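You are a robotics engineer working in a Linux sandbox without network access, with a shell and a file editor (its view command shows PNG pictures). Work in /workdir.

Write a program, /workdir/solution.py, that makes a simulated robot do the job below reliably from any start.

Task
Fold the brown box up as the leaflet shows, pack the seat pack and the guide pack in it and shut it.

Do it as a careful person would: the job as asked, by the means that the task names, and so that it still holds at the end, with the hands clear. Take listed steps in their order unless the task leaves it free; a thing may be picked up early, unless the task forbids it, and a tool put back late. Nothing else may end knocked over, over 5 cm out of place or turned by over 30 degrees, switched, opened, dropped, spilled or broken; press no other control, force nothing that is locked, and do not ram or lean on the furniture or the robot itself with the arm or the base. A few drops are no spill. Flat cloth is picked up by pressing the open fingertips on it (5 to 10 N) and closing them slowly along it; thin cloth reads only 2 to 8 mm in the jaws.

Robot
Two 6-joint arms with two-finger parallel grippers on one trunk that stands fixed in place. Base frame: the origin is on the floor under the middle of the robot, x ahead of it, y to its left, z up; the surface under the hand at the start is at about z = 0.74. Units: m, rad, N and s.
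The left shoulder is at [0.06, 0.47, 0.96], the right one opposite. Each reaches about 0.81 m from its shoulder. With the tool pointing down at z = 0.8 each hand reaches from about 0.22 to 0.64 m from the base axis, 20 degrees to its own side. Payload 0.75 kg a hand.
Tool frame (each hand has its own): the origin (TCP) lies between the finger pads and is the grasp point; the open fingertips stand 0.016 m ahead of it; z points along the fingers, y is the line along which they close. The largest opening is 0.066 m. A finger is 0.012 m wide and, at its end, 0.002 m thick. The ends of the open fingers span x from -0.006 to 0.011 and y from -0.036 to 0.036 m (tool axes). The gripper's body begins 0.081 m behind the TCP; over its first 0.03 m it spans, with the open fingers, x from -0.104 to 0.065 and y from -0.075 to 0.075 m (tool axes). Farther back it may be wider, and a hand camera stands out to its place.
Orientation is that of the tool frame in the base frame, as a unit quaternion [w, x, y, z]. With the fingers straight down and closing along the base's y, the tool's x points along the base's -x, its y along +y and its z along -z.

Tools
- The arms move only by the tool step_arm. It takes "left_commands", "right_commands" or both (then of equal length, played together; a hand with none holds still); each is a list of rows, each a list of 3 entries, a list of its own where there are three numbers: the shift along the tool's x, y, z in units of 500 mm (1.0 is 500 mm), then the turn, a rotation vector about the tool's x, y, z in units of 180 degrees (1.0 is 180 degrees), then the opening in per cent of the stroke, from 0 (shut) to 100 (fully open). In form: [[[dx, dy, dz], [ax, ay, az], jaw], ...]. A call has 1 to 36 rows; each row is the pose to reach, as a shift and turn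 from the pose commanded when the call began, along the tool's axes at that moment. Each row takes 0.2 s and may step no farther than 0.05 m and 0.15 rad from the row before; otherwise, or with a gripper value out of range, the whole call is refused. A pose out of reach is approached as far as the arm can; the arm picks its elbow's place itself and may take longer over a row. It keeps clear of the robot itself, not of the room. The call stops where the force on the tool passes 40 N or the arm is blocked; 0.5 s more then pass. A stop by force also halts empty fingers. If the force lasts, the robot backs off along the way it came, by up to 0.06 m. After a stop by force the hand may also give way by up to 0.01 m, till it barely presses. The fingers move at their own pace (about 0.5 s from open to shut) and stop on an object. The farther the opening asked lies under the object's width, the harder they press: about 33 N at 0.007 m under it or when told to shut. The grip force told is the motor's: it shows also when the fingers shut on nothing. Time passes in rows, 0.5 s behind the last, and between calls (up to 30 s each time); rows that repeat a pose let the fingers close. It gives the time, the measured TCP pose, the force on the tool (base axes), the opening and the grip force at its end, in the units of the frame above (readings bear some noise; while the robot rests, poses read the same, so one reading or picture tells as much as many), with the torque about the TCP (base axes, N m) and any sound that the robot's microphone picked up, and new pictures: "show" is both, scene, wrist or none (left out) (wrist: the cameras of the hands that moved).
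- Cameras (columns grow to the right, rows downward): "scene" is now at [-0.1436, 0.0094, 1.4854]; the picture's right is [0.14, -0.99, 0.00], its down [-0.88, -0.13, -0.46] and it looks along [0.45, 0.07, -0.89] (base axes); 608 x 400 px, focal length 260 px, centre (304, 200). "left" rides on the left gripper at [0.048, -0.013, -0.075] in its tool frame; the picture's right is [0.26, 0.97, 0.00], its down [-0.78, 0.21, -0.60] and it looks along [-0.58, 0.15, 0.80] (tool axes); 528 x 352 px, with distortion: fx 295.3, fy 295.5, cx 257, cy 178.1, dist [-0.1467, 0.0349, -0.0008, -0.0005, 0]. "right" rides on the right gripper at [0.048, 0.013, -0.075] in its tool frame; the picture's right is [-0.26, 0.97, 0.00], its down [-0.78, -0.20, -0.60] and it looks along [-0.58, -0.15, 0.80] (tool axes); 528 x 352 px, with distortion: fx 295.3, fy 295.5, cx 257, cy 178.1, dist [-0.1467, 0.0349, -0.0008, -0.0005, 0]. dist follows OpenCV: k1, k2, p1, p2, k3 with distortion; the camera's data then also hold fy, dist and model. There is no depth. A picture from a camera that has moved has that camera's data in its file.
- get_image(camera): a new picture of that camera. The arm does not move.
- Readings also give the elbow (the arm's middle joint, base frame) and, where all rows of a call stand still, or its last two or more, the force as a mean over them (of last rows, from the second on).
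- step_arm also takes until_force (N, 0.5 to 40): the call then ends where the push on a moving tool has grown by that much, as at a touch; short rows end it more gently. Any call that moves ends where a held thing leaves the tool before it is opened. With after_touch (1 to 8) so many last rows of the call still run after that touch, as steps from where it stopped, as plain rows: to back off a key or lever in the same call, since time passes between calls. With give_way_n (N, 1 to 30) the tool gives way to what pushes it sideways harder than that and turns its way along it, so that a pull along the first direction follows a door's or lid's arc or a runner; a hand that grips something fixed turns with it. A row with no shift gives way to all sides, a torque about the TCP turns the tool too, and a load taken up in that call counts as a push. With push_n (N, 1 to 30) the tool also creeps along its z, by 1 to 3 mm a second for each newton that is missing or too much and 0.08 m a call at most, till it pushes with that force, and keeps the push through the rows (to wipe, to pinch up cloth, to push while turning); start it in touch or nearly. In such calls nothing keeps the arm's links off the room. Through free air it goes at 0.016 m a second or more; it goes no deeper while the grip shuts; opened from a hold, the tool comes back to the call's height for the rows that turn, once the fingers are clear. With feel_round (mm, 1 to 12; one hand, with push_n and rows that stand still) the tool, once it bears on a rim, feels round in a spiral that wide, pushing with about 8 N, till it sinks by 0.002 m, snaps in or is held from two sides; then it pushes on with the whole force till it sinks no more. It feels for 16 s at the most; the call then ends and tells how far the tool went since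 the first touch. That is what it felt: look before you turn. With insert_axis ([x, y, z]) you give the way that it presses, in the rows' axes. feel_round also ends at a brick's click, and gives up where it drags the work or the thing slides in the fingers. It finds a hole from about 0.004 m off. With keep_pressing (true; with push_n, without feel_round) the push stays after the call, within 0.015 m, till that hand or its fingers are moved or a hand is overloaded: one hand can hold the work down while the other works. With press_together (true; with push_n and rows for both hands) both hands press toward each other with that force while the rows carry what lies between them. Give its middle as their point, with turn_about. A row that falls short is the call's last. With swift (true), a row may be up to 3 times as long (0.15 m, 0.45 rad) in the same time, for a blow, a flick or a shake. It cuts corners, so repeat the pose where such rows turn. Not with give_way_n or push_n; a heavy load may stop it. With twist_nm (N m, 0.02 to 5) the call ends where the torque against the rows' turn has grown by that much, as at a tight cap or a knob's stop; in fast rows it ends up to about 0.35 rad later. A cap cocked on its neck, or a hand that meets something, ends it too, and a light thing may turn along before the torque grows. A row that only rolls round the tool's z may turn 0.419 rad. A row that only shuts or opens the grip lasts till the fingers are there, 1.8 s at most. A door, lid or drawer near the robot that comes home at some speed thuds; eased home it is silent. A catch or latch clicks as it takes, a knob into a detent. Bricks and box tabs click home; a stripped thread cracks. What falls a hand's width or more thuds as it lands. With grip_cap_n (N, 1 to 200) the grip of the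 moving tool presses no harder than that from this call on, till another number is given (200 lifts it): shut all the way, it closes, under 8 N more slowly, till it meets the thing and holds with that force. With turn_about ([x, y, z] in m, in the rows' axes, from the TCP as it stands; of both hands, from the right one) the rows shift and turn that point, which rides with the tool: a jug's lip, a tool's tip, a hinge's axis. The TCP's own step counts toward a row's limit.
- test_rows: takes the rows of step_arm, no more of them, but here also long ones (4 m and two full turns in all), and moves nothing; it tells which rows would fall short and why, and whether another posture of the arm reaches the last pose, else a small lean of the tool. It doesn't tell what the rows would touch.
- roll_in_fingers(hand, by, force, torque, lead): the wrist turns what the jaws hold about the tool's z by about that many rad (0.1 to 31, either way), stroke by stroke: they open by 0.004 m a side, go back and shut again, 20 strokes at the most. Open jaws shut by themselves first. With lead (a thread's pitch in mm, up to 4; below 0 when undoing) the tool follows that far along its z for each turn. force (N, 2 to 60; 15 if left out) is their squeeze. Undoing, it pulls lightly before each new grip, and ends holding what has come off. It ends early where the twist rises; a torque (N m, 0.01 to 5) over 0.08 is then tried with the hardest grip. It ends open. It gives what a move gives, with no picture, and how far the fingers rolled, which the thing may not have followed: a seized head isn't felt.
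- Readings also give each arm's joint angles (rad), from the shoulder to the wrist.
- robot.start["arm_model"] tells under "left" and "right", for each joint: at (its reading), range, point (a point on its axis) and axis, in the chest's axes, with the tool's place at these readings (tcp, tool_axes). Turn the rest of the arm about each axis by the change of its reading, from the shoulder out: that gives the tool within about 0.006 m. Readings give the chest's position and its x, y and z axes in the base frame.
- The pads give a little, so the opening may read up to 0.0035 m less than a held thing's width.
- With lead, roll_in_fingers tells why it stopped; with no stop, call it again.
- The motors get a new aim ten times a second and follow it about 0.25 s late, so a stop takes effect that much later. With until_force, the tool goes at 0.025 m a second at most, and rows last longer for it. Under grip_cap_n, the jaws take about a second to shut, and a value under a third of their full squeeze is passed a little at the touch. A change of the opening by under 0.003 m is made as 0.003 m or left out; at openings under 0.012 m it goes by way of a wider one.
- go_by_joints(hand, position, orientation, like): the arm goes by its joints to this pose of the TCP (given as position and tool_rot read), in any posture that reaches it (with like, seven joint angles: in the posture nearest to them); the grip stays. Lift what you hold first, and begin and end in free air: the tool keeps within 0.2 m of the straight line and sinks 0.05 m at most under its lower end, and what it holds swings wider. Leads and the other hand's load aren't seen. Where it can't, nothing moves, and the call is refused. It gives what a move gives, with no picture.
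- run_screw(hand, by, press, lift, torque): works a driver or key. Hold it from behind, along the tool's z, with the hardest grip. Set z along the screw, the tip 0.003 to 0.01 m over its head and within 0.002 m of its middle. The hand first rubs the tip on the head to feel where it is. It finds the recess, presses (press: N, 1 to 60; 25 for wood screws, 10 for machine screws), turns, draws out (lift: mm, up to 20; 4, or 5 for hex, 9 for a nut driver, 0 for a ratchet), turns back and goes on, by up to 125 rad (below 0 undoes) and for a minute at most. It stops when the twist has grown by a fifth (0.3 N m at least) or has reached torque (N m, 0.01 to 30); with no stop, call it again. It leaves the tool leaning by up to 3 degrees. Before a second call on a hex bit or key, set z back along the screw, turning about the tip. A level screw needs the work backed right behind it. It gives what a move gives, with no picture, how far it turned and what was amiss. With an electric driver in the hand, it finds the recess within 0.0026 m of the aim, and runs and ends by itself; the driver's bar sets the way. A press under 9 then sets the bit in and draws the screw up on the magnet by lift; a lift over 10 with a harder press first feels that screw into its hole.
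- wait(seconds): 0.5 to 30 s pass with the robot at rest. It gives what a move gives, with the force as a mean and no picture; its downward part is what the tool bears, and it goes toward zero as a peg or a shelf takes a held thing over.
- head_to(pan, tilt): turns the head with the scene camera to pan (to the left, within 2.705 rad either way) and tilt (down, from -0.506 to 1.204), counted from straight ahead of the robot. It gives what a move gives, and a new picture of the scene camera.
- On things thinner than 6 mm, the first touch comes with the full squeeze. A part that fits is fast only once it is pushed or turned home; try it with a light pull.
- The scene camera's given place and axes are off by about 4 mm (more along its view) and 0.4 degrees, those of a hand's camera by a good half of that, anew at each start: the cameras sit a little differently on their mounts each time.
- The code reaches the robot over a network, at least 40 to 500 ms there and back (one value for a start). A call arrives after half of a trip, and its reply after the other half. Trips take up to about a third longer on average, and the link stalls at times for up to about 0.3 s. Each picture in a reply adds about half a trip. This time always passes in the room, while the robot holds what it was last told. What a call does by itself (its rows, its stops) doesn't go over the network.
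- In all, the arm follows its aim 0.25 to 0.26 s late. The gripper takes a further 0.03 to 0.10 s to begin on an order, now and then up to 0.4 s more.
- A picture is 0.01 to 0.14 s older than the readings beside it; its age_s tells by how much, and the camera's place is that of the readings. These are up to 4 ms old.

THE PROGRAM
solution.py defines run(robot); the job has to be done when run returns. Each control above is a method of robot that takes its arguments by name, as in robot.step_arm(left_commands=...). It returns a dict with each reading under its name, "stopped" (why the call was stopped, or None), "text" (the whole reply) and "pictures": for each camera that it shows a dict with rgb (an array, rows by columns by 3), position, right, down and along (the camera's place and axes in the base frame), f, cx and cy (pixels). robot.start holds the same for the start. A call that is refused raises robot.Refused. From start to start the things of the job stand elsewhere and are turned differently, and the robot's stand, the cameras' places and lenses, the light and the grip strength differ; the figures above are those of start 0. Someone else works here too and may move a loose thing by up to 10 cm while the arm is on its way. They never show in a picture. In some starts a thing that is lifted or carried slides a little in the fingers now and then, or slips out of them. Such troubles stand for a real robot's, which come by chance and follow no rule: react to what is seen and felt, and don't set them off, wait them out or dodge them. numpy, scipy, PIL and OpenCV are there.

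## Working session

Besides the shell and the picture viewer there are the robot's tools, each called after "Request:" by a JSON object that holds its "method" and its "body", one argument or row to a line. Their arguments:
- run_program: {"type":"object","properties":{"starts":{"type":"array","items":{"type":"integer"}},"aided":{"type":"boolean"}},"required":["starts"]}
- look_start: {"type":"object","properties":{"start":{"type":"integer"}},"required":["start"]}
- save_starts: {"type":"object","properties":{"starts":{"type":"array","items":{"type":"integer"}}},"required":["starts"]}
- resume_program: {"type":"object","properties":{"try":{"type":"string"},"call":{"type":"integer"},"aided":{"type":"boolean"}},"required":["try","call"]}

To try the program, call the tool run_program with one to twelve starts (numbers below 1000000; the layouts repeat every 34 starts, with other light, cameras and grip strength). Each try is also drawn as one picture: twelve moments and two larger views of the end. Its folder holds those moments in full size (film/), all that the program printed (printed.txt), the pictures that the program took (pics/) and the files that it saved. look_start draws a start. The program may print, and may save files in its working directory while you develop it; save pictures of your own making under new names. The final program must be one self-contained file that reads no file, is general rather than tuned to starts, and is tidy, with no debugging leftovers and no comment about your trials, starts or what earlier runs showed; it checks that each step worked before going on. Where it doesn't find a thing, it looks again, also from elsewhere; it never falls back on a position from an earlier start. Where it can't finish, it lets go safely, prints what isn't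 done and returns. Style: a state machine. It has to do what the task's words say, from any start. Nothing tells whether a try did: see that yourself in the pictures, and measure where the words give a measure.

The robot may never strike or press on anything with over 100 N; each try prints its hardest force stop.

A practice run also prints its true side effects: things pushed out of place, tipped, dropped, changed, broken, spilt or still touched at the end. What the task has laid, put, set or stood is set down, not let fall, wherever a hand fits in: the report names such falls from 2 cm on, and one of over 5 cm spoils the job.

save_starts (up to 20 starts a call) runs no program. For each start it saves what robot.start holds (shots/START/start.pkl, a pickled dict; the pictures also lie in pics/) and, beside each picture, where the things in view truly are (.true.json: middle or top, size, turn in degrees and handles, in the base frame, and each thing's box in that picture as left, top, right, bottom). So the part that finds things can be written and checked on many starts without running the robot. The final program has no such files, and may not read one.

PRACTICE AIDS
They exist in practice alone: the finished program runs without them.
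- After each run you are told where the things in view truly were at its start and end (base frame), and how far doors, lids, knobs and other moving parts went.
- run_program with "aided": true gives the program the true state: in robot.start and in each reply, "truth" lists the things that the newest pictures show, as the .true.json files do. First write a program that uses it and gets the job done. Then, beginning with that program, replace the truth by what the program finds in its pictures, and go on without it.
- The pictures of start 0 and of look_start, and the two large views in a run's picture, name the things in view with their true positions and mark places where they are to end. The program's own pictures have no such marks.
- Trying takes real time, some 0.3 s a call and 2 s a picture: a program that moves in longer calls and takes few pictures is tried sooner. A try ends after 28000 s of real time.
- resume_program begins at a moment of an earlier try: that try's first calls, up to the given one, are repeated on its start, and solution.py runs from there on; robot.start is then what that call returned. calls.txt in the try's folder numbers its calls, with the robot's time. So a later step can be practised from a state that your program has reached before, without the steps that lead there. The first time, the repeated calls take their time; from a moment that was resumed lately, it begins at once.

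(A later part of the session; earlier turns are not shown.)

```bash
cd /workdir; cat dev/lib0.py dev/lib1.py
```

```text
import numpy as np, cv2, time, json, pickle, os
from scipy.spatial.transform import Rotation as Rot
def qR(q): return Rot.from_quat([q[1],q[2],q[3],q[0]]).as_matrix()
def Rq(R):
    q=Rot.from_matrix(R).as_quat(); return [float(q[3]),float(q[0]),float(q[1]),float(q[2])]
def unit(v):
    v=np.array(v,float); return v/np.linalg.norm(v)
def frame(z,x):
    z=unit(z); x=np.array(x,float); x=unit(x-z*(x@z)); return np.column_stack([x,np.cross(z,x),z])
CAM={'left':(np.array([0.048,-0.013,-0.075]),np.array([[0.26,0.97,0.0],[-0.78,0.21,-0.60],[-0.58,0.15,0.80]])),
     'right':(np.array([0.048,0.013,-0.075]),np.array([[-0.26,0.97,0.0],[-0.78,-0.20,-0.60],[-0.58,-0.15,0.80]]))}
def cam_pose(hand,pos,along,down):
    along=unit(along); down=np.array(down,float); down=unit(down-along*(down@along)); right=np.cross(down,along)
    W=np.array([right,down,along])
    R=W.T@CAM[hand][1]
    u,s,vt=np.linalg.svd(R); R=u@vt
    return np.array(pos)-R@CAM[hand][0],R
HANDS=('left','right')
class Log:
    """wraps the robot: records calls and replies"""
    def __init__(s,robot):
        s.robot=robot; s.start=robot.start; s.Refused=robot.Refused; s.f=open('log.pkl','wb'); s.n=0; s.tag=''
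        pickle.dump(('start',{},robot.start,''),s.f); s.f.flush()
    def __getattr__(s,name):
        fn=getattr(s.robot,name)
        def call(**k):
            r=fn(**k); s.n+=1
            pickle.dump((name,k,r,s.tag),s.f); s.f.flush()
            return r
        return call
class Bot:
    def __init__(s,robot):
        s.r=Log(robot); s.last=robot.start
        s.cmd={h:s.meas(h) for h in HANDS}; s.jaw={h:100. for h in HANDS}
    def meas(s,h): return np.array(s.last[h+'_position']),qR(s.last[h+'_tool_rot'])
    def go(s,h,p,R,**k):
        s.last=s.r.go_by_joints(hand=h,position=[float(v) for v in p],orientation=Rq(R),**k); s.cmd[h]=(np.array(p,float),R); return s.last
    def rows(s,paths,**k):
        """paths: hand -> list of (p,R,jaw), absolute, one per row"""
        n=max(len(v) for v in paths.values())
        for a in range(0,n,36):
            kw=dict(k); new={}
            for h,P in paths.items():
                P=(list(P)+[P[-1]]*(n-len(P)))[a:a+36]
                p0,R0=s.cmd[h]
                kw[h+'_commands']=[[(R0.T@(p-p0)/0.5).tolist(),(Rot.from_matrix(R0.T@R).as_rotvec()/np.pi).tolist(),float(j)] for p,R,j in P]
                new[h]=P[-1]
            s.last=s.r.step_arm(**kw)
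            for h,(p,R,j) in new.items(): s.cmd[h]=(np.array(p,float),R); s.jaw[h]=j
            if s.last['stopped']: print('STOP',s.last['stopped']); break
        return s.last
    def line(s,h,p,R=None,jaw=None,step=0.03,turn=0.12,start=None):
        p0,R0,j0=start or (*s.cmd[h],s.jaw[h])
        p=np.array(p,float); R=R0 if R is None else R; jaw=j0 if jaw is None else jaw
        rv=Rot.from_matrix(R0.T@R).as_rotvec()
        n=max(1,int(np.ceil(max(np.linalg.norm(p-p0)/step,np.linalg.norm(rv)/turn))))
        return [(p0+(p-p0)*i/n,R0@Rot.from_rotvec(rv*i/n).as_matrix(),j0+(jaw-j0)*i/n) for i in range(1,n+1)]
    def move(s,h,p,R=None,jaw=None,step=0.03,turn=0.12,**k):
        return s.rows({h:s.line(h,p,R,jaw,step,turn)},**k)
    def rep(s,h,tag=''):
        p,R=s.meas(h); pc,Rc=s.cmd[h]
        print(tag,h,'t',s.last['time_s'],'p',p.round(4),'meas-cmd mm',((p-pc)*1e3).round(1),'deg',np.degrees(Rot.from_matrix(R@Rc.T).as_rotvec()).round(1),'F',s.last[h+'_contact_force'],'M',s.last[h+'_moment'],'w',s.last[h+'_width'])
def Rz(a): return Rot.from_euler('z',a,degrees=True).as_matrix()
def Rx(a): return Rot.from_euler('x',a,degrees=True).as_matrix()
def Ry(a): return Rot.from_euler('y',a,degrees=True).as_matrix()
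DOWN=frame([0,0,-1],[-1,0,0])
np.set_printoptions(suppress=True,linewidth=200)
IDX=[0,1,3,4,5,6]
def wrap(a): return (a+np.pi)%(2*np.pi)-np.pi
class Kin:
    def __init__(s,start,h):
        m=start['arm_model'][h]; o=np.array(start['chest position']); A=np.array(start['chest axes']).T
        s.at=np.array(m['at'])[IDX]; s.lim=np.array(m['range'])[IDX]
        s.pt=np.array(m['point'])[IDX]@A.T+o; s.ax=np.array([unit(a) for a in np.array(m['axis'])[IDX]@A.T])
        s.tcp=A@m['tcp']+o; u,_,vt=np.linalg.svd(A@np.array(m['tool_axes']).T); s.R=u@vt
        p,R,J,P=s.fk(np.zeros(6)); A=J[3:].T; up=A[0]*np.sign(A[0][2])
        s.B=frame(up,np.cross(A[1],up)); s.sg=np.sign([A[0]@up,1,A[2]@A[1],A[3]@up,A[4]@A[1],A[5]@up])
        s.o=P[1]; s.hand=R.T@(p-P[4]); s.R0=s.B.T@R; e=s.B.T@(P[2]-P[1])
        s.l1=np.linalg.norm(e); s.bend=np.arctan2(e[0],e[2]); s.l2=np.linalg.norm(P[4]-P[2])
    def fk(s,q):
        R=np.eye(3); t=np.zeros(3); P=[];A=[]
        for j in range(6):
            p=R@s.pt[j]+t; a=R@s.ax[j]; P.append(p);A.append(a)
            Rj=cv2.Rodrigues(a*(q[j]-s.at[j]))[0]; R=Rj@R; t=Rj@(t-p)+p
        p=R@s.tcp+t; P=np.array(P);A=np.array(A)
        return p,R@s.R,np.vstack([np.cross(A,p-P).T,A.T]),P
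    def sols(s,p,R):
        w=s.B.T@(p-R@s.hand-s.o); r=np.hypot(w[0],w[1]); d=np.hypot(r,w[2]); miss=max(0,d-s.l1-s.l2); d-=miss
        a=np.arctan2(w[1],w[0]); t=np.arctan2(r,w[2])
        u=t-np.arccos(np.clip((s.l1**2+d*d-s.l2**2)/(2*s.l1*d),-1,1)); f=t+np.arccos(np.clip((s.l2**2+d*d-s.l1**2)/(2*s.l2*d),-1,1))
        M=cv2.Rodrigues(np.array([0,-f,0]))[0]@cv2.Rodrigues(np.array([0,0,-a]))[0]@s.B.T@R@s.R0.T
        b=np.arccos(np.clip(M[2,2],-1,1)); x=np.arctan2(M[1,2],M[0,2]); y=np.arctan2(M[2,1],-M[2,0])
        return [wrap(np.array([a,u-s.bend,f-u+s.bend,x+k,b*(-1 if k else 1),y+k]))*s.sg for k in (0,np.pi)],miss
    def ik(s,p,R,q):
        S,miss=s.sols(p,R); q=min(S,key=lambda c:np.abs(wrap(c-q)).sum()) if q is not None else min(S,key=lambda c:abs(c[3])+9*(abs(c[5])>3))
        return q,miss+0.2*np.maximum(np.maximum(s.lim[:,0]-q,q-s.lim[:,1]),0).sum()
def quiet():
    import sys
    sys.stdout.flush(); sys.stdout=open('out.txt','w',buffering=1)
KP=np.array([135.,215.,220.,30.,68.,20.])
TIP=np.array([0.003,0,0.0172])
def rv(R): return cv2.Rodrigues(R)[0].ravel()
def ex(v): return cv2.Rodrigues(np.array(v,float))[0]
class Short(Exception): pass
class Arm:
    def __init__(s,start,h):
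        s.h=h; s.K=Kin(start,h); s.dq=np.zeros(6); s.read(start); s.cmd=(s.p,s.R); s.jaw=100.
        s.lo=np.radians([-.25,.0,-.2,-.3,-.3,-.4]); s.hi=np.radians([.25,.5,.8,.3,.35,.4]); s.side=np.zeros(6); s.goal=s.q; s.F=np.zeros(3)
    def read(s,r):
        h=s.h; s.p=np.array(r[h+'_position']); s.R=qR(r[h+'_tool_rot']); s.width=r[h+'_width']; s.grip=r[h+'_gripper_force']
        q=np.array(r[h+'_joint angles'])[IDX]; p,R,J,_=s.K.fk(q)
        W=np.r_[[1/1e-4]*3,[1/1.5e-3]*3]; A=np.vstack([J*W[:,None],np.eye(6)/1e-3])
        s.q=q+np.linalg.lstsq(A,np.r_[W*np.r_[s.p-p,rv(s.R@R.T)],np.zeros(6)],rcond=None)[0]
    def pose(s,q=None):
        """true pose, origin at the middle of the fingertips"""
        p,R,_,_=s.K.fk((s.q if q is None else q)+s.dq); return p+R@TIP,R
    def solve(s,p,R,q=None):
        q,e=s.K.ik(p-R@TIP,R,None if q is None else q+s.dq); return q-s.dq,e
    def band(s,q):
        """middle and half width of the lag that friction and sag leave in each joint"""
        hi=s.hi.copy(); hi[1]+=0.077*(s.K.l1*np.sin(q[1]+s.K.bend)+s.K.l2*np.sin(q[1]+q[2])); return (s.lo+hi)/2,(hi-s.lo)/2
    def lag(s): return s.q-s.K.ik(*s.cmd,s.q)[0]
    def force(s):
        """force that the tip exerts, from the joint lag beyond mid-friction"""
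        p,R,J,_=s.K.fk(s.q+s.dq); Jt=J[:3]+np.cross(J[3:].T,R@TIP).T
        mid,half=s.band(s.q); e=s.lag()-mid; w=1/(half*KP)
        return np.linalg.lstsq(Jt.T*w[:,None],-e*KP*w,rcond=None)[0]
class Rig:
    def __init__(s,robot):
        s.r=Log(robot); s.last=robot.start; s.arm={h:Arm(robot.start,h) for h in HANDS}; s.truth={}; s.take(robot.start)
    def take(s,r):
        if 'left_position' in r:
            s.last=r
            for a in s.arm.values(): a.read(r)
        s.truth={t['name'].replace('brown box ',''):t for t in r.get('truth',[])}
        return r
    def go(s,h,p,R,seed=None):
        a=s.arm[h]; q,e=a.solve(p,R,seed)
        if e>1e-3: raise Short('unreachable %s %.3f'%(h,e))
        pc,Rc,_,_=a.K.fk(q-a.band(q)[0]); like=np.insert(q,2,0.)
        for i in range(3):
            r=s.take(s.r.go_by_joints(hand=h,position=pc.tolist(),orientation=Rq(Rc),like=like.tolist()))
            if not r['stopped']: break
            print('go stopped',r['stopped'])
            if 'left the tool' not in r['stopped']: a.cmd=(a.p,a.R); a.goal=a.q; a.F=np.zeros(3); raise Short(r['stopped'])
        a.cmd=(pc,Rc); a.goal=q; a.side=np.zeros(6); a.F=np.zeros(3)
    def play(s,paths,learn=False,**k):
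        """paths: hand -> list of (p,R,jaw,F): true tip pose, opening in per cent, force to exert"""
        n=max(len(v) for v in paths.values()); C={}
        for h,P in paths.items():
            a=s.arm[h]; q=a.q if learn or not a.F.any() else a.goal; out=[]; q0=a.q
            for p,R,jaw,F in list(P)+[P[-1]]*(n-len(P)):
                q2,e=a.solve(p,R,q)
                if e>1e-3: raise Short('unreachable %s %.3f'%(h,e))
                a.side=np.clip((q2-q)/np.radians(0.3) if F[2]<-1 else a.side+(q2-q)/np.radians(0.12),-1,1); q=q2
                pt,Rt,J,_=a.K.fk(q+a.dq); Jt=J[:3]+np.cross(J[3:].T,Rt@TIP).T
                mid,half=a.band(q); qc=q-mid+a.side*half+Jt.T@F/KP
                out.append((*a.K.fk(qc)[:2],jaw))
            a.goal=q; a.F=np.array(F,float); C[h]=(out,q-q0)
        rows={h:[] for h in C}; prev={h:(*s.arm[h].cmd,s.arm[h].jaw) for h in C}
        for i in range(n):
            m=max(int(max(np.linalg.norm(C[h][0][i][0]-prev[h][0])/0.049,np.linalg.norm(rv(C[h][0][i][1]@prev[h][1].T))/0.148))+1 for h in C)
            for h in C:
                (p0,R0,j0),(p,R,j)=prev[h],C[h][0][i]
                rows[h]+=[(p0+(p-p0)*t/m,ex(rv(R@R0.T)*t/m)@R0,j) for t in range(1,m+1)]; prev[h]=(p,R,j)
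        for i in range(0,len(rows[h]),36):
            kw=dict(k)
            for h in C:
                a=s.arm[h]; p0,R0=a.cmd; P=rows[h][i:i+36]
                kw[h+'_commands']=[[(R0.T@(p-p0)/0.5).tolist(),(rv(R0.T@R)/np.pi).tolist(),float(j)] for p,R,j in P]
                a.cmd=P[-1][:2]; a.jaw=P[-1][2]
            r=s.take(s.r.step_arm(**kw))
            if r['stopped'] or 'out of reach' in r['text']:
                for h in C: a=s.arm[h]; a.cmd=(a.p,a.R); a.goal=a.q; a.F=np.zeros(3); a.side=np.zeros(6)
                raise Short(str(r['stopped'])+' '+' '.join(l for l in r['text'].split('\n') if 'out of reach' in l))
        if learn:
            for h in C:
                a=s.arm[h]; e=a.lag()
                for j in range(6):
                    if abs(C[h][1][j])>np.radians(.6) and abs(a.side[j])==1 and a.side[j]*C[h][1][j]>0 and (j not in(3,5) or abs(a.q[4])>.5):
                        b=a.lo if a.side[j]>0 else a.hi; mid,half=a.band(a.q); b[j]+=0.3*np.clip(e[j]-mid[j]+a.side[j]*half[j],-.005,.005)
        return r
    def line(s,h,p,R=None,jaw=None,F=(0,0,0),step=0.02,turn=0.1,start=None,hold=0):
        a=s.arm[h]; p0,R0,j0,F0=start or (*a.pose(a.goal),a.jaw,a.F)
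        p=np.array(p,float); R=R0 if R is None else R; jaw=j0 if jaw is None else jaw; F=np.array(F,float)
        w=rv(R@R0.T); n=max(1,int(np.ceil(max(np.linalg.norm(p-p0)/step,np.linalg.norm(w)/turn,np.linalg.norm(F-F0)/4))))
        return [(p0+(p-p0)*i/n,ex(w*i/n)@R0,jaw,F0+(F-F0)*i/n) for i in list(range(1,n+1))+[n]*hold]
    def move(s,h,p,R=None,jaw=None,F=(0,0,0),step=0.02,turn=0.1,learn=False,hold=0,**k):
        return s.play({h:s.line(h,p,R,jaw,F,step,turn,hold=hold)},learn=learn,**k)
    def look(s,cam): return s.take(s.r.get_image(camera=cam))['pictures'][cam]
    def wait(s,t): s.take(s.r.wait(seconds=t))
def lean(az,tilt,roll):
    """fingers pointing down and by tilt toward azimuth az; roll: azimuth of the tool's -x when upright"""
    a=np.radians(az); return ex(np.radians(tilt)*np.array([np.sin(a),-np.cos(a),0]))@Rz(roll)@DOWN
```

```bash
cd /workdir; cat dev/model.py dev/exp.py dev/ops.py dev/x/e10.py
```

```text
def _panels():
    def sym(p): return p+[(-u,v) for u,v in p[::-1]]
    P={'base':(None,(0,0),(1,0),sym([(81.5,-71.6),(81.5,71.6)])),
       'front':('base',(0,71.6),(1,0),sym([(83,71.6),(83,114.6)])),
       'top':('front',(0,114.6),(1,0),sym([(78.9,114.6),(78.5,121.4)])),
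       'inner':('top',(0,121.4),(1,0),sym([(78.5,121.4),(76.1,161.4),(62.5,161.4),(60,164.3),(30,164.3),(27.5,161.4)])),
       'back':('base',(0,-71.6),(-1,0),sym([(81.1,-114.5),(81.1,-71.6)])),
       'lid':('back',(0,-114.5),(-1,0),sym([(77.5,-247.6),(77,-114.5)])),
       'flap':('lid',(0,-247.6),(-1,0),sym([(60.3,-282.1),(72.2,-247.6)]))}
    for s,n in ((1,'+'),(-1,'-')):
        m=lambda p:[(s*u,v) for u,v in p][::s]
        P['side'+n]=('base',(s*81.5,0),(0,-s),m([(81.5,-68.2),(124.5,-68.2),(124.5,68.2),(81.5,68.2)]))
        P['fear'+n]=('side'+n,(0,68.2),(1,0),m([(84.7,68.2),(122.5,68.2),(122.5,103.1),(112.7,123.1),(84.7,123.1)]))
        P['bear'+n]=('side'+n,(0,-68.2),(-1,0),m([(84.7,-119.3),(112.3,-119.3),(122.5,-99.3),(122.5,-68.2),(84.7,-68.2)]))
        P['wing'+n]=('lid',(s*77,0),(0,-s),m([(77,-241),(111.6,-227.4),(111.6,-160.1),(104.3,-145.5),(97.1,-134.6),(88.8,-125.7),(77,-121.5)]))
    return {k:(a,np.array([*b,0])*1e-3,np.array([*c,0.]),np.c_[d,np.zeros(len(d))]*1e-3) for k,(a,b,c,d) in P.items()}
PANELS=_panels(); THICK=0.003; TABLE=0.74
NAMES={'front':'front wall','top':'wall top','inner':'inner wall','back':'back wall','lid':'lid','flap':'lid flap','side+':'left side','side-':'right side','fear+':'left front ear','fear-':'right front ear','bear+':'left back ear','bear-':'right back ear','wing+':'left lid wing','wing-':'right lid wing'}
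class Box:
    def __init__(s,x,y,yaw,ang=None): s.x,s.y,s.yaw=x,y,yaw; s.ang=dict.fromkeys(PANELS,0.); s.ang.update(ang or {}); s.z=TABLE+THICK/2; s.tilt=np.eye(3)
    def copy(s,**k):
        b=Box(s.x,s.y,s.yaw,s.ang); b.z=s.z; b.tilt=s.tilt; return b
    def bent(s,ang):
        b=s.copy(); b.ang.update(ang); return b
    @property
    def R(s): return s.tilt@Rz(s.yaw)
    def frame(s,n):
        par,piv,ax,_=PANELS[n]
        if par is None: return s.R,np.array([s.x,s.y,s.z])
        R,t=s.frame(par); Rj=ex(ax*np.radians(s.ang[n])); return R@Rj,t+R@(piv-Rj@piv)
    def at(s,u,v,w=0,n='base'):
        R,t=s.frame(n); return t+R@(np.array([u,v,w])*1e-3)
    def loc(s,p): return s.R.T@(p-[s.x,s.y,s.z])*1e3
    def slabs(s):
        out={}
        for n,(_,_,_,poly) in PANELS.items():
            R,t=s.frame(n); out[n]=np.r_[poly+[0,0,THICK/2],poly-[0,0,THICK/2]]@R.T+t
        return out
def cuboid(x,y,z): return np.array([(a,b,c) for a in x for b in y for c in z],float)
def hand_parts(h,width):
    w=width*500; P={}
    for sg in (1,-1):
        P['finger%+d'%sg]=np.vstack([cuboid(x,[sg*(w+y[0]),sg*(w+y[1])],[z]) for z,x,y in [(0,(-6,5),(0,2)),(-48,(-21,14),(3,23)),(-70,(-31,24),(5,27)),(-97,(-25,15),(6,27))]])
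    P['rail']=cuboid((-34,24),(-75,75),(-130,-97)); c=13 if h=='right' else -13
    P['cam']=cuboid((24,60),(c-11,c+11),(-102,-82)); P['bigcam']=cuboid((-109,-45),(-24,24),(-158,-106)); P['bracket']=cuboid((-45,-30),(-15,15),(-150,-115)); P['wrist']=cuboid((-35,25),(-27,27),(-235,-130))
    return {k:v*1e-3 for k,v in P.items()}
def truth_box(T,prev=None):
    b=T['brown box']; out=Box(b['centre'][0],b['centre'][1],b['yaw']-180,prev.ang if prev else None)
    for k,n in NAMES.items():
        if n in T: out.ang[k]=T[n]['now']
    A=[];B=[]
    for k,n in NAMES.items():
        if n in T and k in('front','back','side+','side-'): A.append(PANELS[k][1]); B.append(T[n]['pivot'])
    if len(A)>=3:
        A=np.array(A+[[0,0,0]]);B=np.array(B+[b['centre']]); R=Rot.align_vectors(B-B.mean(0),A-A.mean(0))[0].as_matrix(); t=B.mean(0)-R@A.mean(0)
        y=np.degrees(np.arctan2(R[1,0],R[0,0])); out.yaw+=np.clip((y-out.yaw+180)%360-180,-.5,.5); out.x,out.y=t[:2]
        if b['tilt']>0: out.tilt=R@Rz(-out.yaw); out.z=t[2]
    out.yaw=(out.yaw+180)%360-180
    return out
import re
KEEP=('cmd','goal','side','F','lo','hi','jaw','dq')
def setup(robot,start=17):
    quiet(); g=Rig(robot); cal=CAL
    for h in HANDS: g.arm[h].dq=np.array(cal[h][:6])
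    g.box=None; g.said={}
    if STATE:
        n,arms,ang=pickle.loads(STATE); g.r.n=n
        for h in HANDS: g.arm[h].__dict__.update(arms[h])
        g.box=Box(0,0,0,ang)
    f=open('states.pkl','wb')
    def keep():
        upd(g); pickle.dump((g.r.n,{h:{k:getattr(a,k) for k in KEEP} for h,a in g.arm.items()},g.box.ang),f); f.flush()
    for name in ('go','play','look','wait'):
        def w(*a,_f=getattr(g,name),**k):
            try: return _f(*a,**k)
            finally: keep()
        setattr(g,name,w)
    upd(g); return g
def upd(g):
    if 'brown box' in g.truth: g.box=truth_box(g.truth,g.box)
    return g.box
def say(g,tag,hs=HANDS,angs=None):
    b=upd(g); g.r.tag=tag; t=''
    for h in hs:
        a=g.arm[h]; t+=' %s%s F%s'%(h[0],b.loc(a.pose()[0]).round(1),(b.R.T@a.force()).round().astype(int))+(' w%.1f g%.0f'%(a.width*1e3,a.grip) if a.jaw<100 and a.width>.001 else '')+' |%d|'%np.linalg.norm(g.last[h+'_contact_force'])
    tilt=g.truth.get('brown box',{}).get('tilt',-1)
    print(g.r.n,tag,re.sub(r' +',' ',t).replace('[ ','['),'box %.0f %.0f %.1f'%(b.x*1e3,b.y*1e3,b.yaw)+(' tilt%d'%tilt if tilt else ''),' '.join('%s %.0f'%(k,v) for k,v in b.ang.items() if abs(v-g.said.get(k,0))>1 or k in (angs or ())),*[l for l in g.last['text'].split('\n') if 'sound' in l or 'heard' in l])
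    g.said.update({k:v for k,v in b.ang.items() if abs(v-g.said.get(k,0))>1})
Z=np.array([0,0,1.])
def sd(a): return np.sin(np.radians(a))
def cd(a): return np.cos(np.radians(a))
class Pinch:
    """one hand: inner fingertip on the parent panel, outer finger lifts the panel"""
    def __init__(s,b,panel,t,W,flip,psi):
        par,piv,ax,_=PANELS[panel]; R,o=b.frame(par); s.ax=R@ax; s.O=o+R@(piv+abs(ax)*t*1e-3); s.S=np.cross(Z,s.ax); s.W=W; s.psi=psi
        s.R0=ex(np.radians(psi)*np.cross(Z,R@abs(ax)))@frame(-Z,flip*(R@abs(ax)))
    def inner(s,d,th): return np.array([-d,1.0+2*sd(max(th,0))+5.5*abs(sd(s.psi))*cd(th)])
    def edge(s,a): return np.array([s.W*cd(a)+1.5*sd(a),s.W*sd(a)-1.5*cd(a)])
    def c(s,a,d,th): return (s.edge(a)-s.inner(d,th))@[-sd(th),cd(th)]
    def width(s,a,d,th):
        I=s.inner(d,th); e=np.array([cd(th),sd(th)]); n=np.array([sd(a),-cd(a)])
        if a-th<85: return (s.edge(a)-I)@e-0.079*max(s.c(a,d,th),0)
        return (1.5-n@I)/(n@e)
    def row(s,d,th,w,lead=0,N=0,up=0):
        M=s.inner(d,th)+w/2*np.array([cd(th),sd(th)])
        return s.O+(s.S*M[0]+Z*(M[1]+up))*1e-3,ex(s.ax*np.radians(th))@s.R0,float(np.clip((w-2-lead)/.66,0,100)),-Z*N
def stage(g,h,panel,t,W,flip,psi,a0,target,thmax=30,hold=5,N=15,dmax=None,gap=5,slide=52,cap=11,verbose=False):
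    A=g.arm[h]; P=Pinch(upd(g),panel,t,W,flip,psi); th0=-1.8 if a0<10 else -1
    d=min(68-gap-P.edge(a0)[0],dmax or W-2); w0=P.width(a0,d,th0); wo=min(68,P.edge(a0)[0]+d+gap+2)
    p,R,j,_=P.row(d,th0,wo,up=0)
    if np.linalg.norm(A.pose()[0]-p)>.075 or np.linalg.norm(rv(R@A.pose()[1].T))>.7: g.go(h,p+Z*.06,R)
    g.play({h:g.line(h,p+Z*max(.012,W*sd(a0)*1e-3+.008),R,j)},learn=True,grip_cap_n=cap)
    rows=g.line(h,p,R,j,step=.005); rows+=g.line(h,p,R,j,F=-Z*N,start=rows[-1],hold=1); g.play({h:rows})
    if verbose: say(g,'down d %.1f'%d,[h])
    P.O+=Z*(A.pose()[0]-p)[2]
    g.play({h:[P.row(d,th0,w,l,N) for w,l in ((wo-3,0),(w0,0),(w0,3),(w0,8),(w0,8),(w0,8))]})
    wc=A.width*1e3+2.5
    if verbose: say(g,'closed w0 %.1f wc %.1f'%(w0,wc),[h])
    if wc>w0-6:
        d+=wc-w0; P.O+=P.S*(P.S@(A.pose()[0]-P.row(d,th0,wc)[0]))
    path=[(th0,wc,a0)]; c0=P.c(a0,d,th0); a=a0
    for th in np.linspace(th0,thmax,16)[1:]:
        aa=np.arange(a,th+90,.25); a=aa[np.argmin([abs(P.c(x,d,th)-c0) for x in aa])]; path.append((th,P.width(a,d,th),a))
        if a>=target: break
    n=len(path)
    if a-th>slide and a<target: path+=[(th,P.width(x,d,th),x) for x in np.linspace(a,target,int((target-a)/5)+2)[1:]]
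    lead=lambda th,a:float(np.clip((90-(a-th))/6,2,8))
    rows=[P.row(d,th,w,lead(th,a),N) for th,w,a in path]
    if verbose:
        for i,k in ((0,3),(3,n//2),(n//2,n),(n,(n+len(rows))//2),((n+len(rows))//2,len(rows))):
            if k>i: g.play({h:rows[i:k]+rows[k-1:k]},grip_cap_n=cap if i<n else 15); say(g,'  th %.0f w %.1f a %.0f'%path[k-1],[h])
    else:
        g.play({h:rows[:n]})
        if len(rows)>n: g.play({h:rows[n:]},grip_cap_n=15)
    g.wait(hold); say(g,'%s d %.0f th %.0f w %.1f a %.0f'%(panel,d,*path[-1]),[h])
    bk=[x for x in path[::-2] if x[2]>0.5*path[-1][2]]
    back=[P.row(d,th,w,-1,N*.5) for th,w,a in bk]
    th=bk[-1][0]; w=min(68,bk[-1][1]+5)
    back+=[P.row(d,th,w,0,0,2),P.row(d,th,w,0,0,8),P.row(d,th,68,0,0,20),P.row(d,th,68,0,0,35)]
    g.play({h:back}); say(g,'  released',[h])
def run(robot):
    g=setup(robot); h='right'; A=g.arm[h]
    V={'a':(15,11,'const',0),'b':(15,11,'vary',5),'c':(15,14,'vary',0),'d':(20,11,'vary',0),'e':(15,8,'const',5),'f':(15,11,'const',5),'g':(12,11,'const',6),'h':(20,14,'const',5),'i':(15,8,'const',0)}
    for panel,t,W,psi,vs in (('wing-',-195,34.6,0,'iafh'),('wing+',-195,34.6,0,'bdch'),('side-',-30,43,0,'iegfh'),('side+',-50,43,-18,'eafh')):
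      for v in vs:
        N,cap,mode,drag=V[v]
        g.look('scene'); P=Pinch(upd(g),panel,t,W,-1,psi); d=62-W; th0=-1.8
        p,R,j,_=P.row(d,th0,68)
        try:
            g.go(h,p+Z*.05,R); g.move(h,p+Z*.012,R,100,learn=True,grip_cap_n=cap)
            rows=g.line(h,p,R,j,step=.005); rows+=g.line(h,p,R,j,F=-Z*N,start=rows[-1],hold=1); g.play({h:rows})
            g.play({h:[P.row(d,th0,w,l,N) for w,l in ((65,0),(62,0),(62,3),(62,8),(62,8),(62,12),(62,12))]}); say(g,'%s %s'%(panel,V[v]),[h])
            rows=[]
            for th in np.linspace(th0,20,12)[1:]:
                w=62-max(0,th-6)*.3; r=list(P.row(d+drag*min(1,(th-th0)/15),th,w,12,N))
                if mode=='const': r[2]=P.row(d,th0,62,12)[2]
                rows.append(r)
            g.play({h:rows+rows[-1:]}); say(g,'   ->',[h],[panel]); ok=g.box.ang[panel]>20
            g.play({h:[P.row(d,th,w,0,0,2),P.row(d,th,w,0,0,6),P.row(d,th,68,0,0,12),P.row(d,th,68,0,0,30)]})
            if ok: break
        except Short as e: print(e); g.move(h,A.pose()[0]+Z*.03)
```

```bash
cd /workdir; cat dev/vis0.py dev/calib.py dev/view.py dev/mont.py; cat dev/x/e3.py; ls runs
```

```text
import sys; sys.path.insert(0,'/workdir/dev')
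from lib0 import *
from PIL import Image
from scipy.optimize import least_squares
def loadlog(d):
    out=[]
    with open(d+'/log.pkl','rb') as f:
        while True:
            try: out.append(pickle.load(f))
            except EOFError: return out
def loadpic(base):
    c=json.load(open(base+'.json')); c['rgb']=np.array(Image.open(base+'.png').convert('RGB')); return c
def camRT(c):
    R=np.column_stack([c['right'],c['down'],c['along']]); u,s,vt=np.linalg.svd(R); return np.array(c['position'],float),u@vt
def project(c,P,pose=None):
    p,R=pose or camRT(c); Q=(np.atleast_2d(P)-p)@R; x=Q[:,0]/Q[:,2]; y=Q[:,1]/Q[:,2]
    k1,k2,p1,p2,k3=c.get('dist',np.zeros(5)); r2=x*x+y*y; d=1+r2*(k1+r2*(k2+r2*k3))
    return np.c_[c['f']*(x*d+2*p1*x*y+p2*(r2+2*x*x))+c['cx'],c.get('fy',c['f'])*(y*d+p1*(r2+2*y*y)+2*p2*x*y)+c['cy']]
def pert(pose,x): return pose[0]+x[:3],Rot.from_rotvec(x[3:]).as_matrix()@pose[1]
def rectify(c,pose,box,ur=(-.14,.14),vr=(-.3,.18),res=.0003,z=0.743):
    U,V=np.meshgrid(np.arange(ur[0],ur[1],res),np.arange(vr[0],vr[1],res),indexing='ij')
    Rb=Rz(np.degrees(box[2])); P=np.c_[U.ravel(),V.ravel(),0*U.ravel()]@Rb.T+[box[0],box[1],z]
    m=project(c,P,pose).reshape(*U.shape,2).astype(np.float32)
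    return cv2.remap(c['rgb'],m[...,0],m[...,1],cv2.INTER_CUBIC)
from scipy.optimize import minimize
HALF=np.array([(0,161.5),(35,161.5),(37,164.5),(60,164.5),(62,161.5),(77,161.5),(77,114.6),(82,114.6),(82,68.2),(84.5,68.2),(84.5,122.4),(111,122.4),(122.7,103),(122.7,68.2),(124.7,68.2),(124.7,-68.2),(122.7,-68.2),(122.7,-100),(112,-118),(84.5,-118),(84.5,-68.2),(81.5,-68.2),(81.5,-114.5),(77,-114.5),(77,-121),(88,-126),(96,-135),(104,-146),(111.5,-159),(111.5,-227),(78,-241),(78,-247.6),(73,-247.6),(62,-282),(0,-282)],float)
if os.path.exists('/workdir/dev/half.npy'): HALF=np.load('/workdir/dev/half.npy')
def outline(half=None):
    half=HALF if half is None else half
    return np.r_[half,half[-2:0:-1]*[-1,1]]*1e-3
def samples(poly,step=0.004,skip=0.003):
    P=[];N=[];I=[]
    for i,(a,b) in enumerate(zip(poly,np.roll(poly,-1,0))):
        L=np.linalg.norm(b-a)
        if L<0.008: continue
        t=(b-a)/L; n=np.array([-t[1],t[0]])
        for s in np.linspace(skip,L-skip,max(1,int((L-2*skip)/step)+1)): P.append(a+t*s);N.append(n);I.append((i,s/L))
    return np.array(P),np.array(N),np.array(I)
def bil(im,px):
    px=np.asarray(px,np.float32); sh=px.shape[:-1]; m=px.reshape(1,-1,2) if px.size<60000 else px.reshape(sh[0],-1,2)
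    return cv2.remap(im,m[...,0],m[...,1],cv2.INTER_LINEAR,borderMode=cv2.BORDER_REPLICATE).reshape(*sh,*im.shape[2:])
def cardness(rgb):
    f=cv2.GaussianBlur(rgb.astype(np.float32),(0,0),0.6); s=f.sum(2)+30
    a=(f[...,0]-0.6*f[...,1]-0.4*f[...,2])/s*3; L=f.mean(2)
    lit=L>0.45*np.percentile(L,85)
    v=a[lit]; lo,hi=np.percentile(v,[10,90])
    t=(lo+hi)/2
    for _ in range(8): lo,hi=np.median(v[v<t]),np.median(v[v>=t]); t=(lo+hi)/2
    return ((a-t)/(hi-lo)*2).astype(np.float32),lit,L
def b2w(box,uv,z):
    Rb=Rz(np.degrees(box[2])); return np.c_[uv,np.zeros(len(uv))]@Rb.T+np.c_[np.full(len(uv),box[0]),np.full(len(uv),box[1]),np.broadcast_to(z,len(uv))]
def coarse(c,box,pose,pivot=None):
    A,lit,L=cardness(c['rgb']); S=np.clip(A,-1,1)*lit
    P,N,I=samples(outline(),0.008); h,w=S.shape; x=np.zeros(3)
    def mk(x):
        R=Rot.from_rotvec(x).as_matrix(); return pose[0],R@pose[1]
    for d,sg in [(0.02,8),(0.01,4),(0.004,1.5)]:
        Sb=cv2.GaussianBlur(S.astype(np.float32),(0,0),sg)
        Pi,Po=b2w(box,P-N*d,.743),b2w(box,P+N*d,.743)
        def cost(x):
            a,b=project(c,Pi,mk(x)),project(c,Po,mk(x))
            ok=(a[:,0]>0)&(a[:,0]<w)&(a[:,1]>0)&(a[:,1]<h)&((Pi-pose[0])@pose[1][:,2]>0.6*np.linalg.norm(Pi-pose[0],axis=1))
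            return -((bil(Sb,a)-bil(Sb,b))*ok).sum()
        st=[x] if d<0.02 else [np.radians(v) for v in [(0,0,0),(3,3,3),(-3,-3,3),(3,-3,-3),(-3,3,-3)]]
        x=min((minimize(cost,x0,method='Nelder-Mead',options=dict(initial_simplex=x0+np.r_[np.zeros((1,3)),np.eye(3)*d*2],xatol=1e-3,fatol=.1)) for x0 in st),key=lambda r:r.fun).x
    return mk(x)
def measure(c,box,pose,rng,poly=None):
    A,lit,L=cardness(c['rgb']); h,w=A.shape
    dark=cv2.dilate(cv2.morphologyEx((~lit).astype(np.uint8),cv2.MORPH_OPEN,np.ones((7,7))),np.ones((7,7)))
    P,N,I=samples(outline() if poly is None else poly)
    W=b2w(box,P,.743); Nw=b2w([0,0,box[2]],N,0); facing=((pose[0]-W)*Nw).sum(1)>0
    z=np.where(facing,.740,.7429); W=b2w(box,P,z)
    a=project(c,W,pose); T=np.c_[-Nw[:,1],Nw[:,0],0*Nw[:,0]]; t=project(c,W+T*1e-3,pose)-a; t/=np.linalg.norm(t,axis=1)[:,None]
    n=np.c_[t[:,1],-t[:,0]]; n*=np.sign(((project(c,W+Nw*1e-3,pose)-a)*n).sum(1))[:,None]
    s=np.arange(-rng-3,rng+3.01,0.5); pts=a[:,None]+s[None,:,None]*n[:,None]
    V=bil(A,pts); G=V[:,:-8]-V[:,8:]; sc=s[4:-4]
    k=G[:,2:-2].argmax(1)+2; i=np.arange(len(k))
    lo=np.array([V[j,k[j]+8:k[j]+11].mean() for j in i]); hi=np.array([V[j,k[j]-2:k[j]+1].mean() for j in i])
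    off=np.array([s[k[j]]-0.25+0.5*np.clip((V[j,k[j]:k[j]+9]-lo[j])/max(hi[j]-lo[j],1e-3),0,1).sum() for j in i])
    ok=(hi-lo>1.0)&(hi>0.3)&(lo<0)&(a[:,0]>6)&(a[:,0]<w-6)&(a[:,1]>6)&(a[:,1]<h-6)&(bil(dark,a+off[:,None]*n)==0)&((W-pose[0])@pose[1][:,2]>0.6*np.linalg.norm(W-pose[0],axis=1))
    return dict(W=W[ok],n=n[ok],px=(a+off[:,None]*n)[ok],I=I[ok],z=z[ok],N=N[ok],facing=facing[ok])
def refine(c,box,pose):
    for rng in (8,4,3,2):
        m=measure(c,box,pose,rng)
        if len(m['W'])<20: return None,None,None
        f=least_squares(lambda x:np.r_[((project(c,m['W'],pert(pose,x))-m['px'])*m['n']).sum(1),x[:3]*20],np.zeros(6),loss='cauchy',f_scale=rng/5,x_scale=[1e-3]*3+[3e-3]*3)
        pose=pert(pose,f.x)
    cov=np.linalg.inv(f.jac.T@f.jac)*0.25
    return pose,m,(np.median(abs(f.fun)),np.sqrt(np.diag(cov)))
def overlay(c,box,pose,m=None):
    im=cv2.resize(c['rgb'],None,fx=2,fy=2,interpolation=cv2.INTER_CUBIC)
    P,_,_=samples(outline(),0.002,0); W=b2w(box,P,.743)
    for p in project(c,W[(W-pose[0])@pose[1][:,2]>0.6*np.linalg.norm(W-pose[0],axis=1)],pose): cv2.circle(im,(int(p[0]*2+1),int(p[1]*2+1)),1,(255,0,0),-1)
    if m is not None:
        for p in m['px']: cv2.circle(im,(int(p[0]*2+1),int(p[1]*2+1)),1,(0,0,255),-1)
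    return im
STD={'stopped','text','time_s','chest position','chest axes','head pan, tilt','truth','pictures','arm_model'}
def extras(r): return {k:v for k,v in r.items() if k not in STD and not k.startswith(('left_','right_')) and 'joints allow' not in k}
def track(L):
    cmd={}
    for name,k,r,tag in L:
        if name=='go_by_joints': cmd[k['hand']]=(np.array(k['position']),qR(k['orientation']))
        elif name=='step_arm':
            for h in HANDS:
                if h+'_commands' in k and h in cmd:
                    row=k[h+'_commands'][-1]; c=cmd[h]; cmd[h]=(c[0]+c[1]@np.array(row[0])*.5,c[1]@Rot.from_rotvec(np.array(row[1])*np.pi).as_matrix())
        yield name,k,r,tag,dict(cmd)
exec(open('/workdir/dev/vis0.py').read())
def calibrate(d,box,verbose=True):
    L=loadlog(d); out={}; ims=[]
    for h in HANDS:
        K=Kin(L[0][2],h); D=[]
        for name,k,r,tag in L:
            if 'left_position' in r: last=r
            if name=='get_image' and h in r['pictures']:
                c=r['pictures'][h]; pose,m,q=refine(c,box,coarse(c,box,camRT(c)))
                if pose is None or q[0]>.5: print(h,'bad'); continue
                qq=np.array(last[h+'_joint angles'])[IDX]; D.append((c,qq,*K.fk(qq)[:2],m,pose))
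        def campose(x,dd):
            c,qq,p,R,m,pose=dd; p2,R2,_,_=K.fk(qq+x[:6]); dR=R2@R.T; c0=camRT(c)
            return (p2+dR@(c0[0]-p)+R2@x[6:9],R2@Rot.from_rotvec(x[9:12]).as_matrix()@R2.T@dR@c0[1])
        res=lambda x:np.concatenate([((project(dd[0],dd[4]['W'],campose(x,dd))-dd[4]['px'])*dd[4]['n']).sum(1)/4 for dd in D]+[x[6:9]/.003,x[9:]/.004])
        f=least_squares(res,np.zeros(12),loss='soft_l1',x_scale=1e-3)
        print(h,len(D),'res',(np.median(abs(f.fun))*4).round(2),'dq',np.degrees(f.x[:6]).round(2).tolist(),'mount',(f.x[6:9]*1e3).round(1),np.degrees(f.x[9:]).round(2))
        out[h]=f.x; ims+=[overlay(dd[0],box,campose(f.x,dd))[::3,::3] for dd in D[:6]]
    return out,ims
if __name__=='__main__':
    out,ims=calibrate(sys.argv[1],np.load('/workdir/dev/poses.npy')[int(sys.argv[2])%34]); pickle.dump(out,open('/workdir/dev/cal%s.pkl'%sys.argv[2],'wb'))
exec(open('/workdir/dev/vis0.py').read()); exec(open('/workdir/dev/lib1.py').read()); exec(open('/workdir/dev/model.py').read())
from scipy.spatial import ConvexHull
from scipy.optimize import nnls
PLATE=cuboid((0.0,0.187),(-.6,.6),(.775,.833))
def draw(solids,target,az,el,size=0.3,px=450):
    a,e=np.radians([az,el]); d=-np.array([np.cos(a)*np.cos(e),np.sin(a)*np.cos(e),np.sin(e)]); r=np.array([-np.sin(a),np.cos(a),0]); V=np.array([r,np.cross(d,r),d]); k=px/size
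    im=np.full((px,px,3),255,np.uint8); Z=np.full((px,px),9.,np.float32); ID=np.zeros((px,px),np.int32); Y,X=np.mgrid[:px,:px]
    for si,(pts,col) in enumerate(solids):
        Q=(pts-target)@V.T; H=ConvexHull(Q)
        for tri,eq in zip(H.simplices,H.equations):
            if eq[2]>-1e-4: continue
            m=np.zeros((px,px),np.uint8); cv2.fillConvexPoly(m,np.round((Q[tri,:2]*k+px/2)*16).astype(np.int32),1,shift=4); m=m>0
            z=np.clip(-(eq[3]+eq[0]*(X[m]-px/2)/k+eq[1]*(Y[m]-px/2)/k)/eq[2],Q[tri,2].min(),Q[tri,2].max()); ok=z<Z[m]; yy,xx=Y[m][ok],X[m][ok]
            Z[yy,xx]=z[ok]; ID[yy,xx]=si+1; im[yy,xx]=np.clip(np.array(col)*(0.55+0.45*abs(eq[:3]@unit([.3,.5,.8]))),0,255)
    im[(ID!=np.roll(ID,1,0))|(ID!=np.roll(ID,1,1))]=0
    return im
def hand_solids(h,p,R,w): return {k:v@R.T+p for k,v in hand_parts(h,w).items()}
def scene(box,hands,plate=True):
    S=[(cuboid((.22,.7),(-.6,.4),(.735,.74)),(150,200,170))]+([(PLATE,(120,120,130))] if plate else [])
    S+=[(v,(235,190,130) if k[:4] not in('fear','bear','wing','flap') else (240,160,110)) for k,v in box.slabs().items()]
    for h,(p,R,w) in hands.items(): S+=[(v,(110,140,255) if h=='left' else (255,110,130)) for v in hand_solids(h,p,R,w).values()]
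    return S
def dist(A,B):
    D=(A[:,None]-B[None]).reshape(-1,3)*1e3; x,_=nnls(np.vstack([D.T,np.full(len(D),1e3)]),[0,0,0,1e3],maxiter=2000); return np.linalg.norm(D.T@x/x.sum())
def gaps(box,hands,lim=8):
    H={h:hand_solids(h,*v) for h,v in hands.items()}; out=[]; O={**box.slabs(),'plate':PLATE}
    def near(a,b): return (np.maximum(a.min(0)-b.max(0),b.min(0)-a.max(0))<lim*1e-3).all()
    for h in H:
        for k,a in H[h].items():
            if a[:,2].min()<TABLE+lim*1e-3: out.append((h[0]+'.'+k,'table',(a[:,2].min()-TABLE)*1e3))
            for n,b in list(O.items())+([('R.'+n,b) for n,b in H['right'].items()] if h=='left' and 'right' in H else []):
                if near(a,b) and dist(a,b)<lim: out.append((h[0]+'.'+k,n,dist(a,b)))
    return ' '.join('%s/%s:%.1f'%o for o in out)
def states(d,cal):
    L=loadlog(d); arms={h:Arm(L[0][2] if 'arm_model' in L[0][2] else pickle.load(open('/workdir/shots/17/start.pkl','rb')),h) for h in HANDS}; box=None
    for h in HANDS: arms[h].dq=cal[h][:6]
    for i,(name,k,r,tag) in enumerate(L):
        if 'left_position' not in r: continue
        for a in arms.values(): a.read(r)
        T={t['name'].replace('brown box ',''):t for t in r['truth']}
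        if 'brown box' in T: box=truth_box(T,box)
        yield i,tag,box,{h:(*a.pose(),a.width) for h,a in arms.items()}
def sheet(items,views,out='/tmp/a.png',cols=4,px=450):
    ims=[]
    for tag,box,hands in items:
        for tg,az,el,size in views:
            im=draw(scene(box,hands,abs((az+box.yaw)%360-180)>60 or el>60),box.at(*tg),az+box.yaw,el,size,px); cv2.putText(im,tag,(4,14),0,.45,(200,0,0)); ims.append(im)
    ims+=[ims[0]*0]*(-len(ims)%cols)
    Image.fromarray(np.vstack([np.hstack(ims[i:i+cols]) for i in range(0,len(ims),cols)])).save(out)
import sys
from PIL import Image, ImageDraw
def mont(files,out,cols=2,scale=1.0):
    ims=[Image.open(f).convert('RGB') for f in files]
    w=int(max(i.width for i in ims)*scale);h=int(max(i.height for i in ims)*scale)
    M=Image.new('RGB',(w*cols,h*((len(ims)+cols-1)//cols)))
    for k,i in enumerate(ims):
        i=i.resize((int(i.width*scale),int(i.height*scale)),Image.BICUBIC)
        ImageDraw.Draw(i).text((3,3),files[k].split('/')[-1],fill=(255,0,0))
        M.paste(i,(w*(k%cols),h*(k//cols)))
    M.save(out)
if __name__=='__main__':
    mont(sys.argv[4:],sys.argv[1],int(sys.argv[2]),float(sys.argv[3]))
def run(robot):
    g=setup(robot); b=g.box; L,Rr=g.arm['left'],g.arm['right']
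    Z=np.array([0,0,1.]); v=-45
    p,R=Rr.pose(); Rr.jaw=70
    g.go('right',p+Z*.05+b.R@[-.01,0,0],R); say(g,'up')
    RR=b.R@Rx(8)@Rz(-90)@DOWN; RL=b.R@Rx(-25)@Rz(90)@DOWN
    g.move('right',b.at(-100,v,60),RR,jaw=100,show='scene'); say(g,'up')
    g.go('left',b.at(10,50,80),RL); say(g,'l above')
    g.move('left',b.at(10,50,15),RL,learn=True)
    g.move('left',b.at(10,50,3.5),RL,step=.005)
    g.move('left',b.at(10,50,3.5),RL,F=(0,0,-18),hold=1); say(g,'l press')
    def tip(a,gap=0):
        ar=np.radians(a); b=upd(g)
        if a<=90: s=43*np.cos(ar)+1.5*np.sin(ar); z=43*np.sin(ar)-8
        else: s=36*np.cos(ar)+1.5*np.sin(ar); z=36*np.sin(ar)-1.5*np.cos(ar)
        return b.at(-81.5-s-gap+33,v,z)
    for top in (70,90,110,130,150):
        a0=upd(g).ang['side-']
        g.move('right',tip(a0,8),RR,step=.005); say(g,'at')
        if a0<50: g.move('right',tip(a0),RR,F=b.R@[4,0,0],step=.003); say(g,'in')
        P=[(tip(a),RR,100,b.R@np.array([np.cos(np.radians(a)),0,-np.sin(np.radians(a))])*(4 if a<60 else 0)) for a in np.linspace(a0,top,int((top-a0)/4)+2)]
        g.play({'right':P+P[-1:]*2},show='both'); say(g,'push %d'%top)
        P=[(tip(a,2),RR,100,np.zeros(3)) for a in np.linspace(top,max(top-65,35),12)]
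        g.play({'right':P}); say(g,'back')
        g.move('right',P[-1][0]-b.R@[.012,0,0],RR); say(g,'off')
        g.wait(10); say(g,'wait')
003_start13
004_start38
004_start4
005_start17
006_start17
007_start17
008_start17
009_start17
010_start17
011_start17
012_start17
013_start17
014_start17
015_start17
016_start17
017_start17
018_start17
019_start17
020_start17
```

View /workdir/start0/pics/000_scene.png

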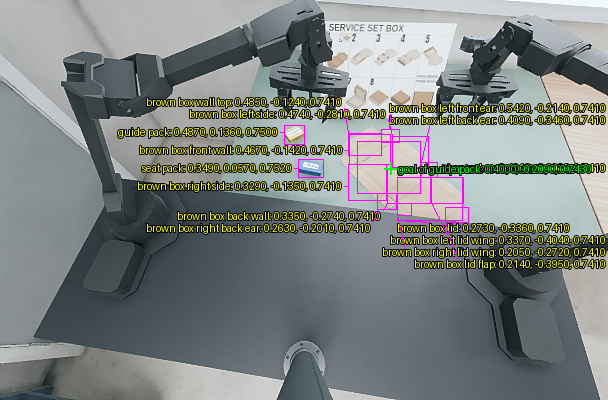

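```bash
cd /workdir; cat dev/x/e1.py dev/x/e2.py; cat runs/008_start17/out.txt | cut -c1-200 | head -30
```

```text
def run(robot):
    g=setup(robot); b=g.box; L,Rr=g.arm['left'],g.arm['right']
    say(g,'start')
    Z=np.array([0,0,1.])
    RL=b.R@lean(-100,25,0); RR=b.R@lean(0,8,-90)
    off=b.R@[.033,0,.0046]
    e0=b.at(-124.5,-45,-1.5)
    g.go('right',e0+off-b.R@[.006,0,0]+Z*.08,RR,seed=np.array([.9,0.3,1.2,0,1.2,2.9])); say(g,'r above')
    g.go('left',b.at(20,50,80),RL); say(g,'l above')
    g.move('left',b.at(20,50,15),RL,jaw=0,learn=True); say(g,'l near')
    g.move('left',b.at(20,50,1.5),RL,step=.005); say(g,'l touch')
    g.move('left',b.at(20,50,1.5),RL,F=(0,0,-10),hold=1); say(g,'l press')
    g.move('right',e0+off-b.R@[.006,0,0]+Z*.012,RR,learn=True); say(g,'r near')
    g.move('right',e0+off-b.R@[.006,0,0],RR,step=.004); say(g,'r down')
    g.move('right',e0+off-b.R@[.006,0,0],RR,F=(0,0,-2),step=.004,show='both'); say(g,'r down2')
    g.move('right',e0+off,RR,F=b.R@[4,0,-1],step=.002,show='both'); say(g,'r in')
    for a in (5,10,20,30,45):
        bb=upd(g).bent({'side-':a}); e=bb.at(-124.5,-45,-1.5,'side-'); d=bb.frame('side-')[0]@[1,0,0]
        g.move('right',e+off,RR,F=d*4,step=.003,show='both' if a in(10,45) else 'none'); say(g,'lift %d'%a)
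    g.wait(1); say(g,'wait')
def pinch_pose(b,v,a,d,side=8,extra=0):
    ar=np.radians(a); E=np.array([43*np.cos(ar)+1.5*np.sin(ar),1.5+43*np.sin(ar)-1.5*np.cos(ar)]); I=np.array([-d,3.])
    th=np.degrees(np.arctan2(E[1]-I[1],E[0]-I[0])); w=np.linalg.norm(E-I)
    I[1]+=2*np.sin(np.radians(max(th,0))); M=(E+I)/2
    R=b.R@Ry(th)@Rx(side)@Rz(-90)@DOWN
    return b.at(-81.5-M[0],v,M[1]-1.5+5*np.sin(np.radians(abs(side)))),R,(w+extra)/.66,th
def run(robot):
    g=setup(robot); b=g.box; L,Rr=g.arm['left'],g.arm['right']
    say(g,'start'); H=['right']
    Z=np.array([0,0,1.]); v=-30
    p,R,j,th=pinch_pose(b,v,0,19,extra=4); p=p-b.R@[.002,0,0]
    g.go('right',p+Z*.08,R,seed=np.array([.9,0.3,1.2,0,1.2,2.9])); say(g,'r above',H)
    g.move('right',p+Z*.012,R,learn=True); say(g,'r near',H)
    g.move('right',p,R,step=.004); say(g,'r down',H)
    g.move('right',p,R,F=(0,0,-8),step=.004,show='wrist'); say(g,'r down2',H)
    for a,d in ((0,16),(5,14),(10,12),(20,10),(30,8),(40,7),(50,6)):
        p,R,j,th=pinch_pose(b,v,a,d)
        try: g.move('right',p,R,jaw=j-1,F=(0,0,-8),step=.003,turn=.04,hold=1,show='wrist' if a in(0,20,50) else 'none')
        except Short as e: print(e); break
        say(g,'lift %d th %.0f j %.1f grip %.1f'%(a,th,j*.66,Rr.grip),H)
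    g.move('right',p,R,jaw=100,F=(0,0,-8),hold=2); say(g,'open',H)
    g.wait(3); say(g,'wait',H)
    g.move('right',p+Z*.06,R,show='both'); say(g,'up',H)
    g.wait(20); say(g,'wait',H)
0 start  l[-80.8 349.5 287. ] F[-0. 0.2 -6.6] r[-103.4 -33.6 312.1] F[-0.5 -0.6 -4.7] box 388.0 15.0 -4.9 t0 
1 r above  r[-95.6 -31.3 71. ] F[0.2 0.5 1.5] box 388.0 15.0 -4.9 t0 
2 r near  r[-96.8 -31. 11.2] F[ 0.9 3. -8.2] box 388.0 15.0 -4.9 t0 
3 r down  r[-97.2 -30.7 1.6] F[ 2. 4.4 -7.5] box 388.0 15.0 -4.9 t0 
4 r down2  r[-96.9 -30.8 1.5] F[ 2.9 4. -13.2] box 388.0 15.0 -4.9 t0 
5 lift 0 th -3 j 59.1 grip 3.8  r[-94.6 -30.6 1.3] F[ 4.1 4.3 -13.7] w59.4 box 384.0 15.6 -4.7 t0 
6 lift 5 th 1 j 57.0 grip 2.0  r[-93.4 -30.6 3. ] F[ 1.4 2. -10.2] w57.0 box 383.2 16.0 -4.9 t0 side- 4
7 lift 10 th 5 j 54.8 grip 7.8  r[-93.3 -30.8 5.2] F[ 0.3 -0.5 -6.6] w56.6 box 383.4 16.2 -5.0 t0 side- 9
8 lift 20 th 13 j 52.3 grip 9.7  r[-92.5 -30.4 9.1] F[-0.2 -1.9 -2. ] w55.0 box 383.4 16.2 -5.0 t0 side- 20
9 lift 30 th 22 j 49.6 grip 7.0  r[-92.5 -29.8 12.8] F[ 0.8 -1.2 -1. ] w51.4 box 383.6 16.2 -5.0 t0 side- 30
10 lift 40 th 31 j 47.9 grip 3.8  r[-90.8 -29.3 16.5] F[ 1.4 -1. -1.7] w49.0 box 383.6 16.2 -5.0 t0 side- 41
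11 lift 50 th 41 j 46.2 grip 4.0  r[-88.8 -28.4 19.5] F[ 1.6 -0.9 -3.4] w46.2 box 383.8 16.2 -4.9 t0 side- 51
```

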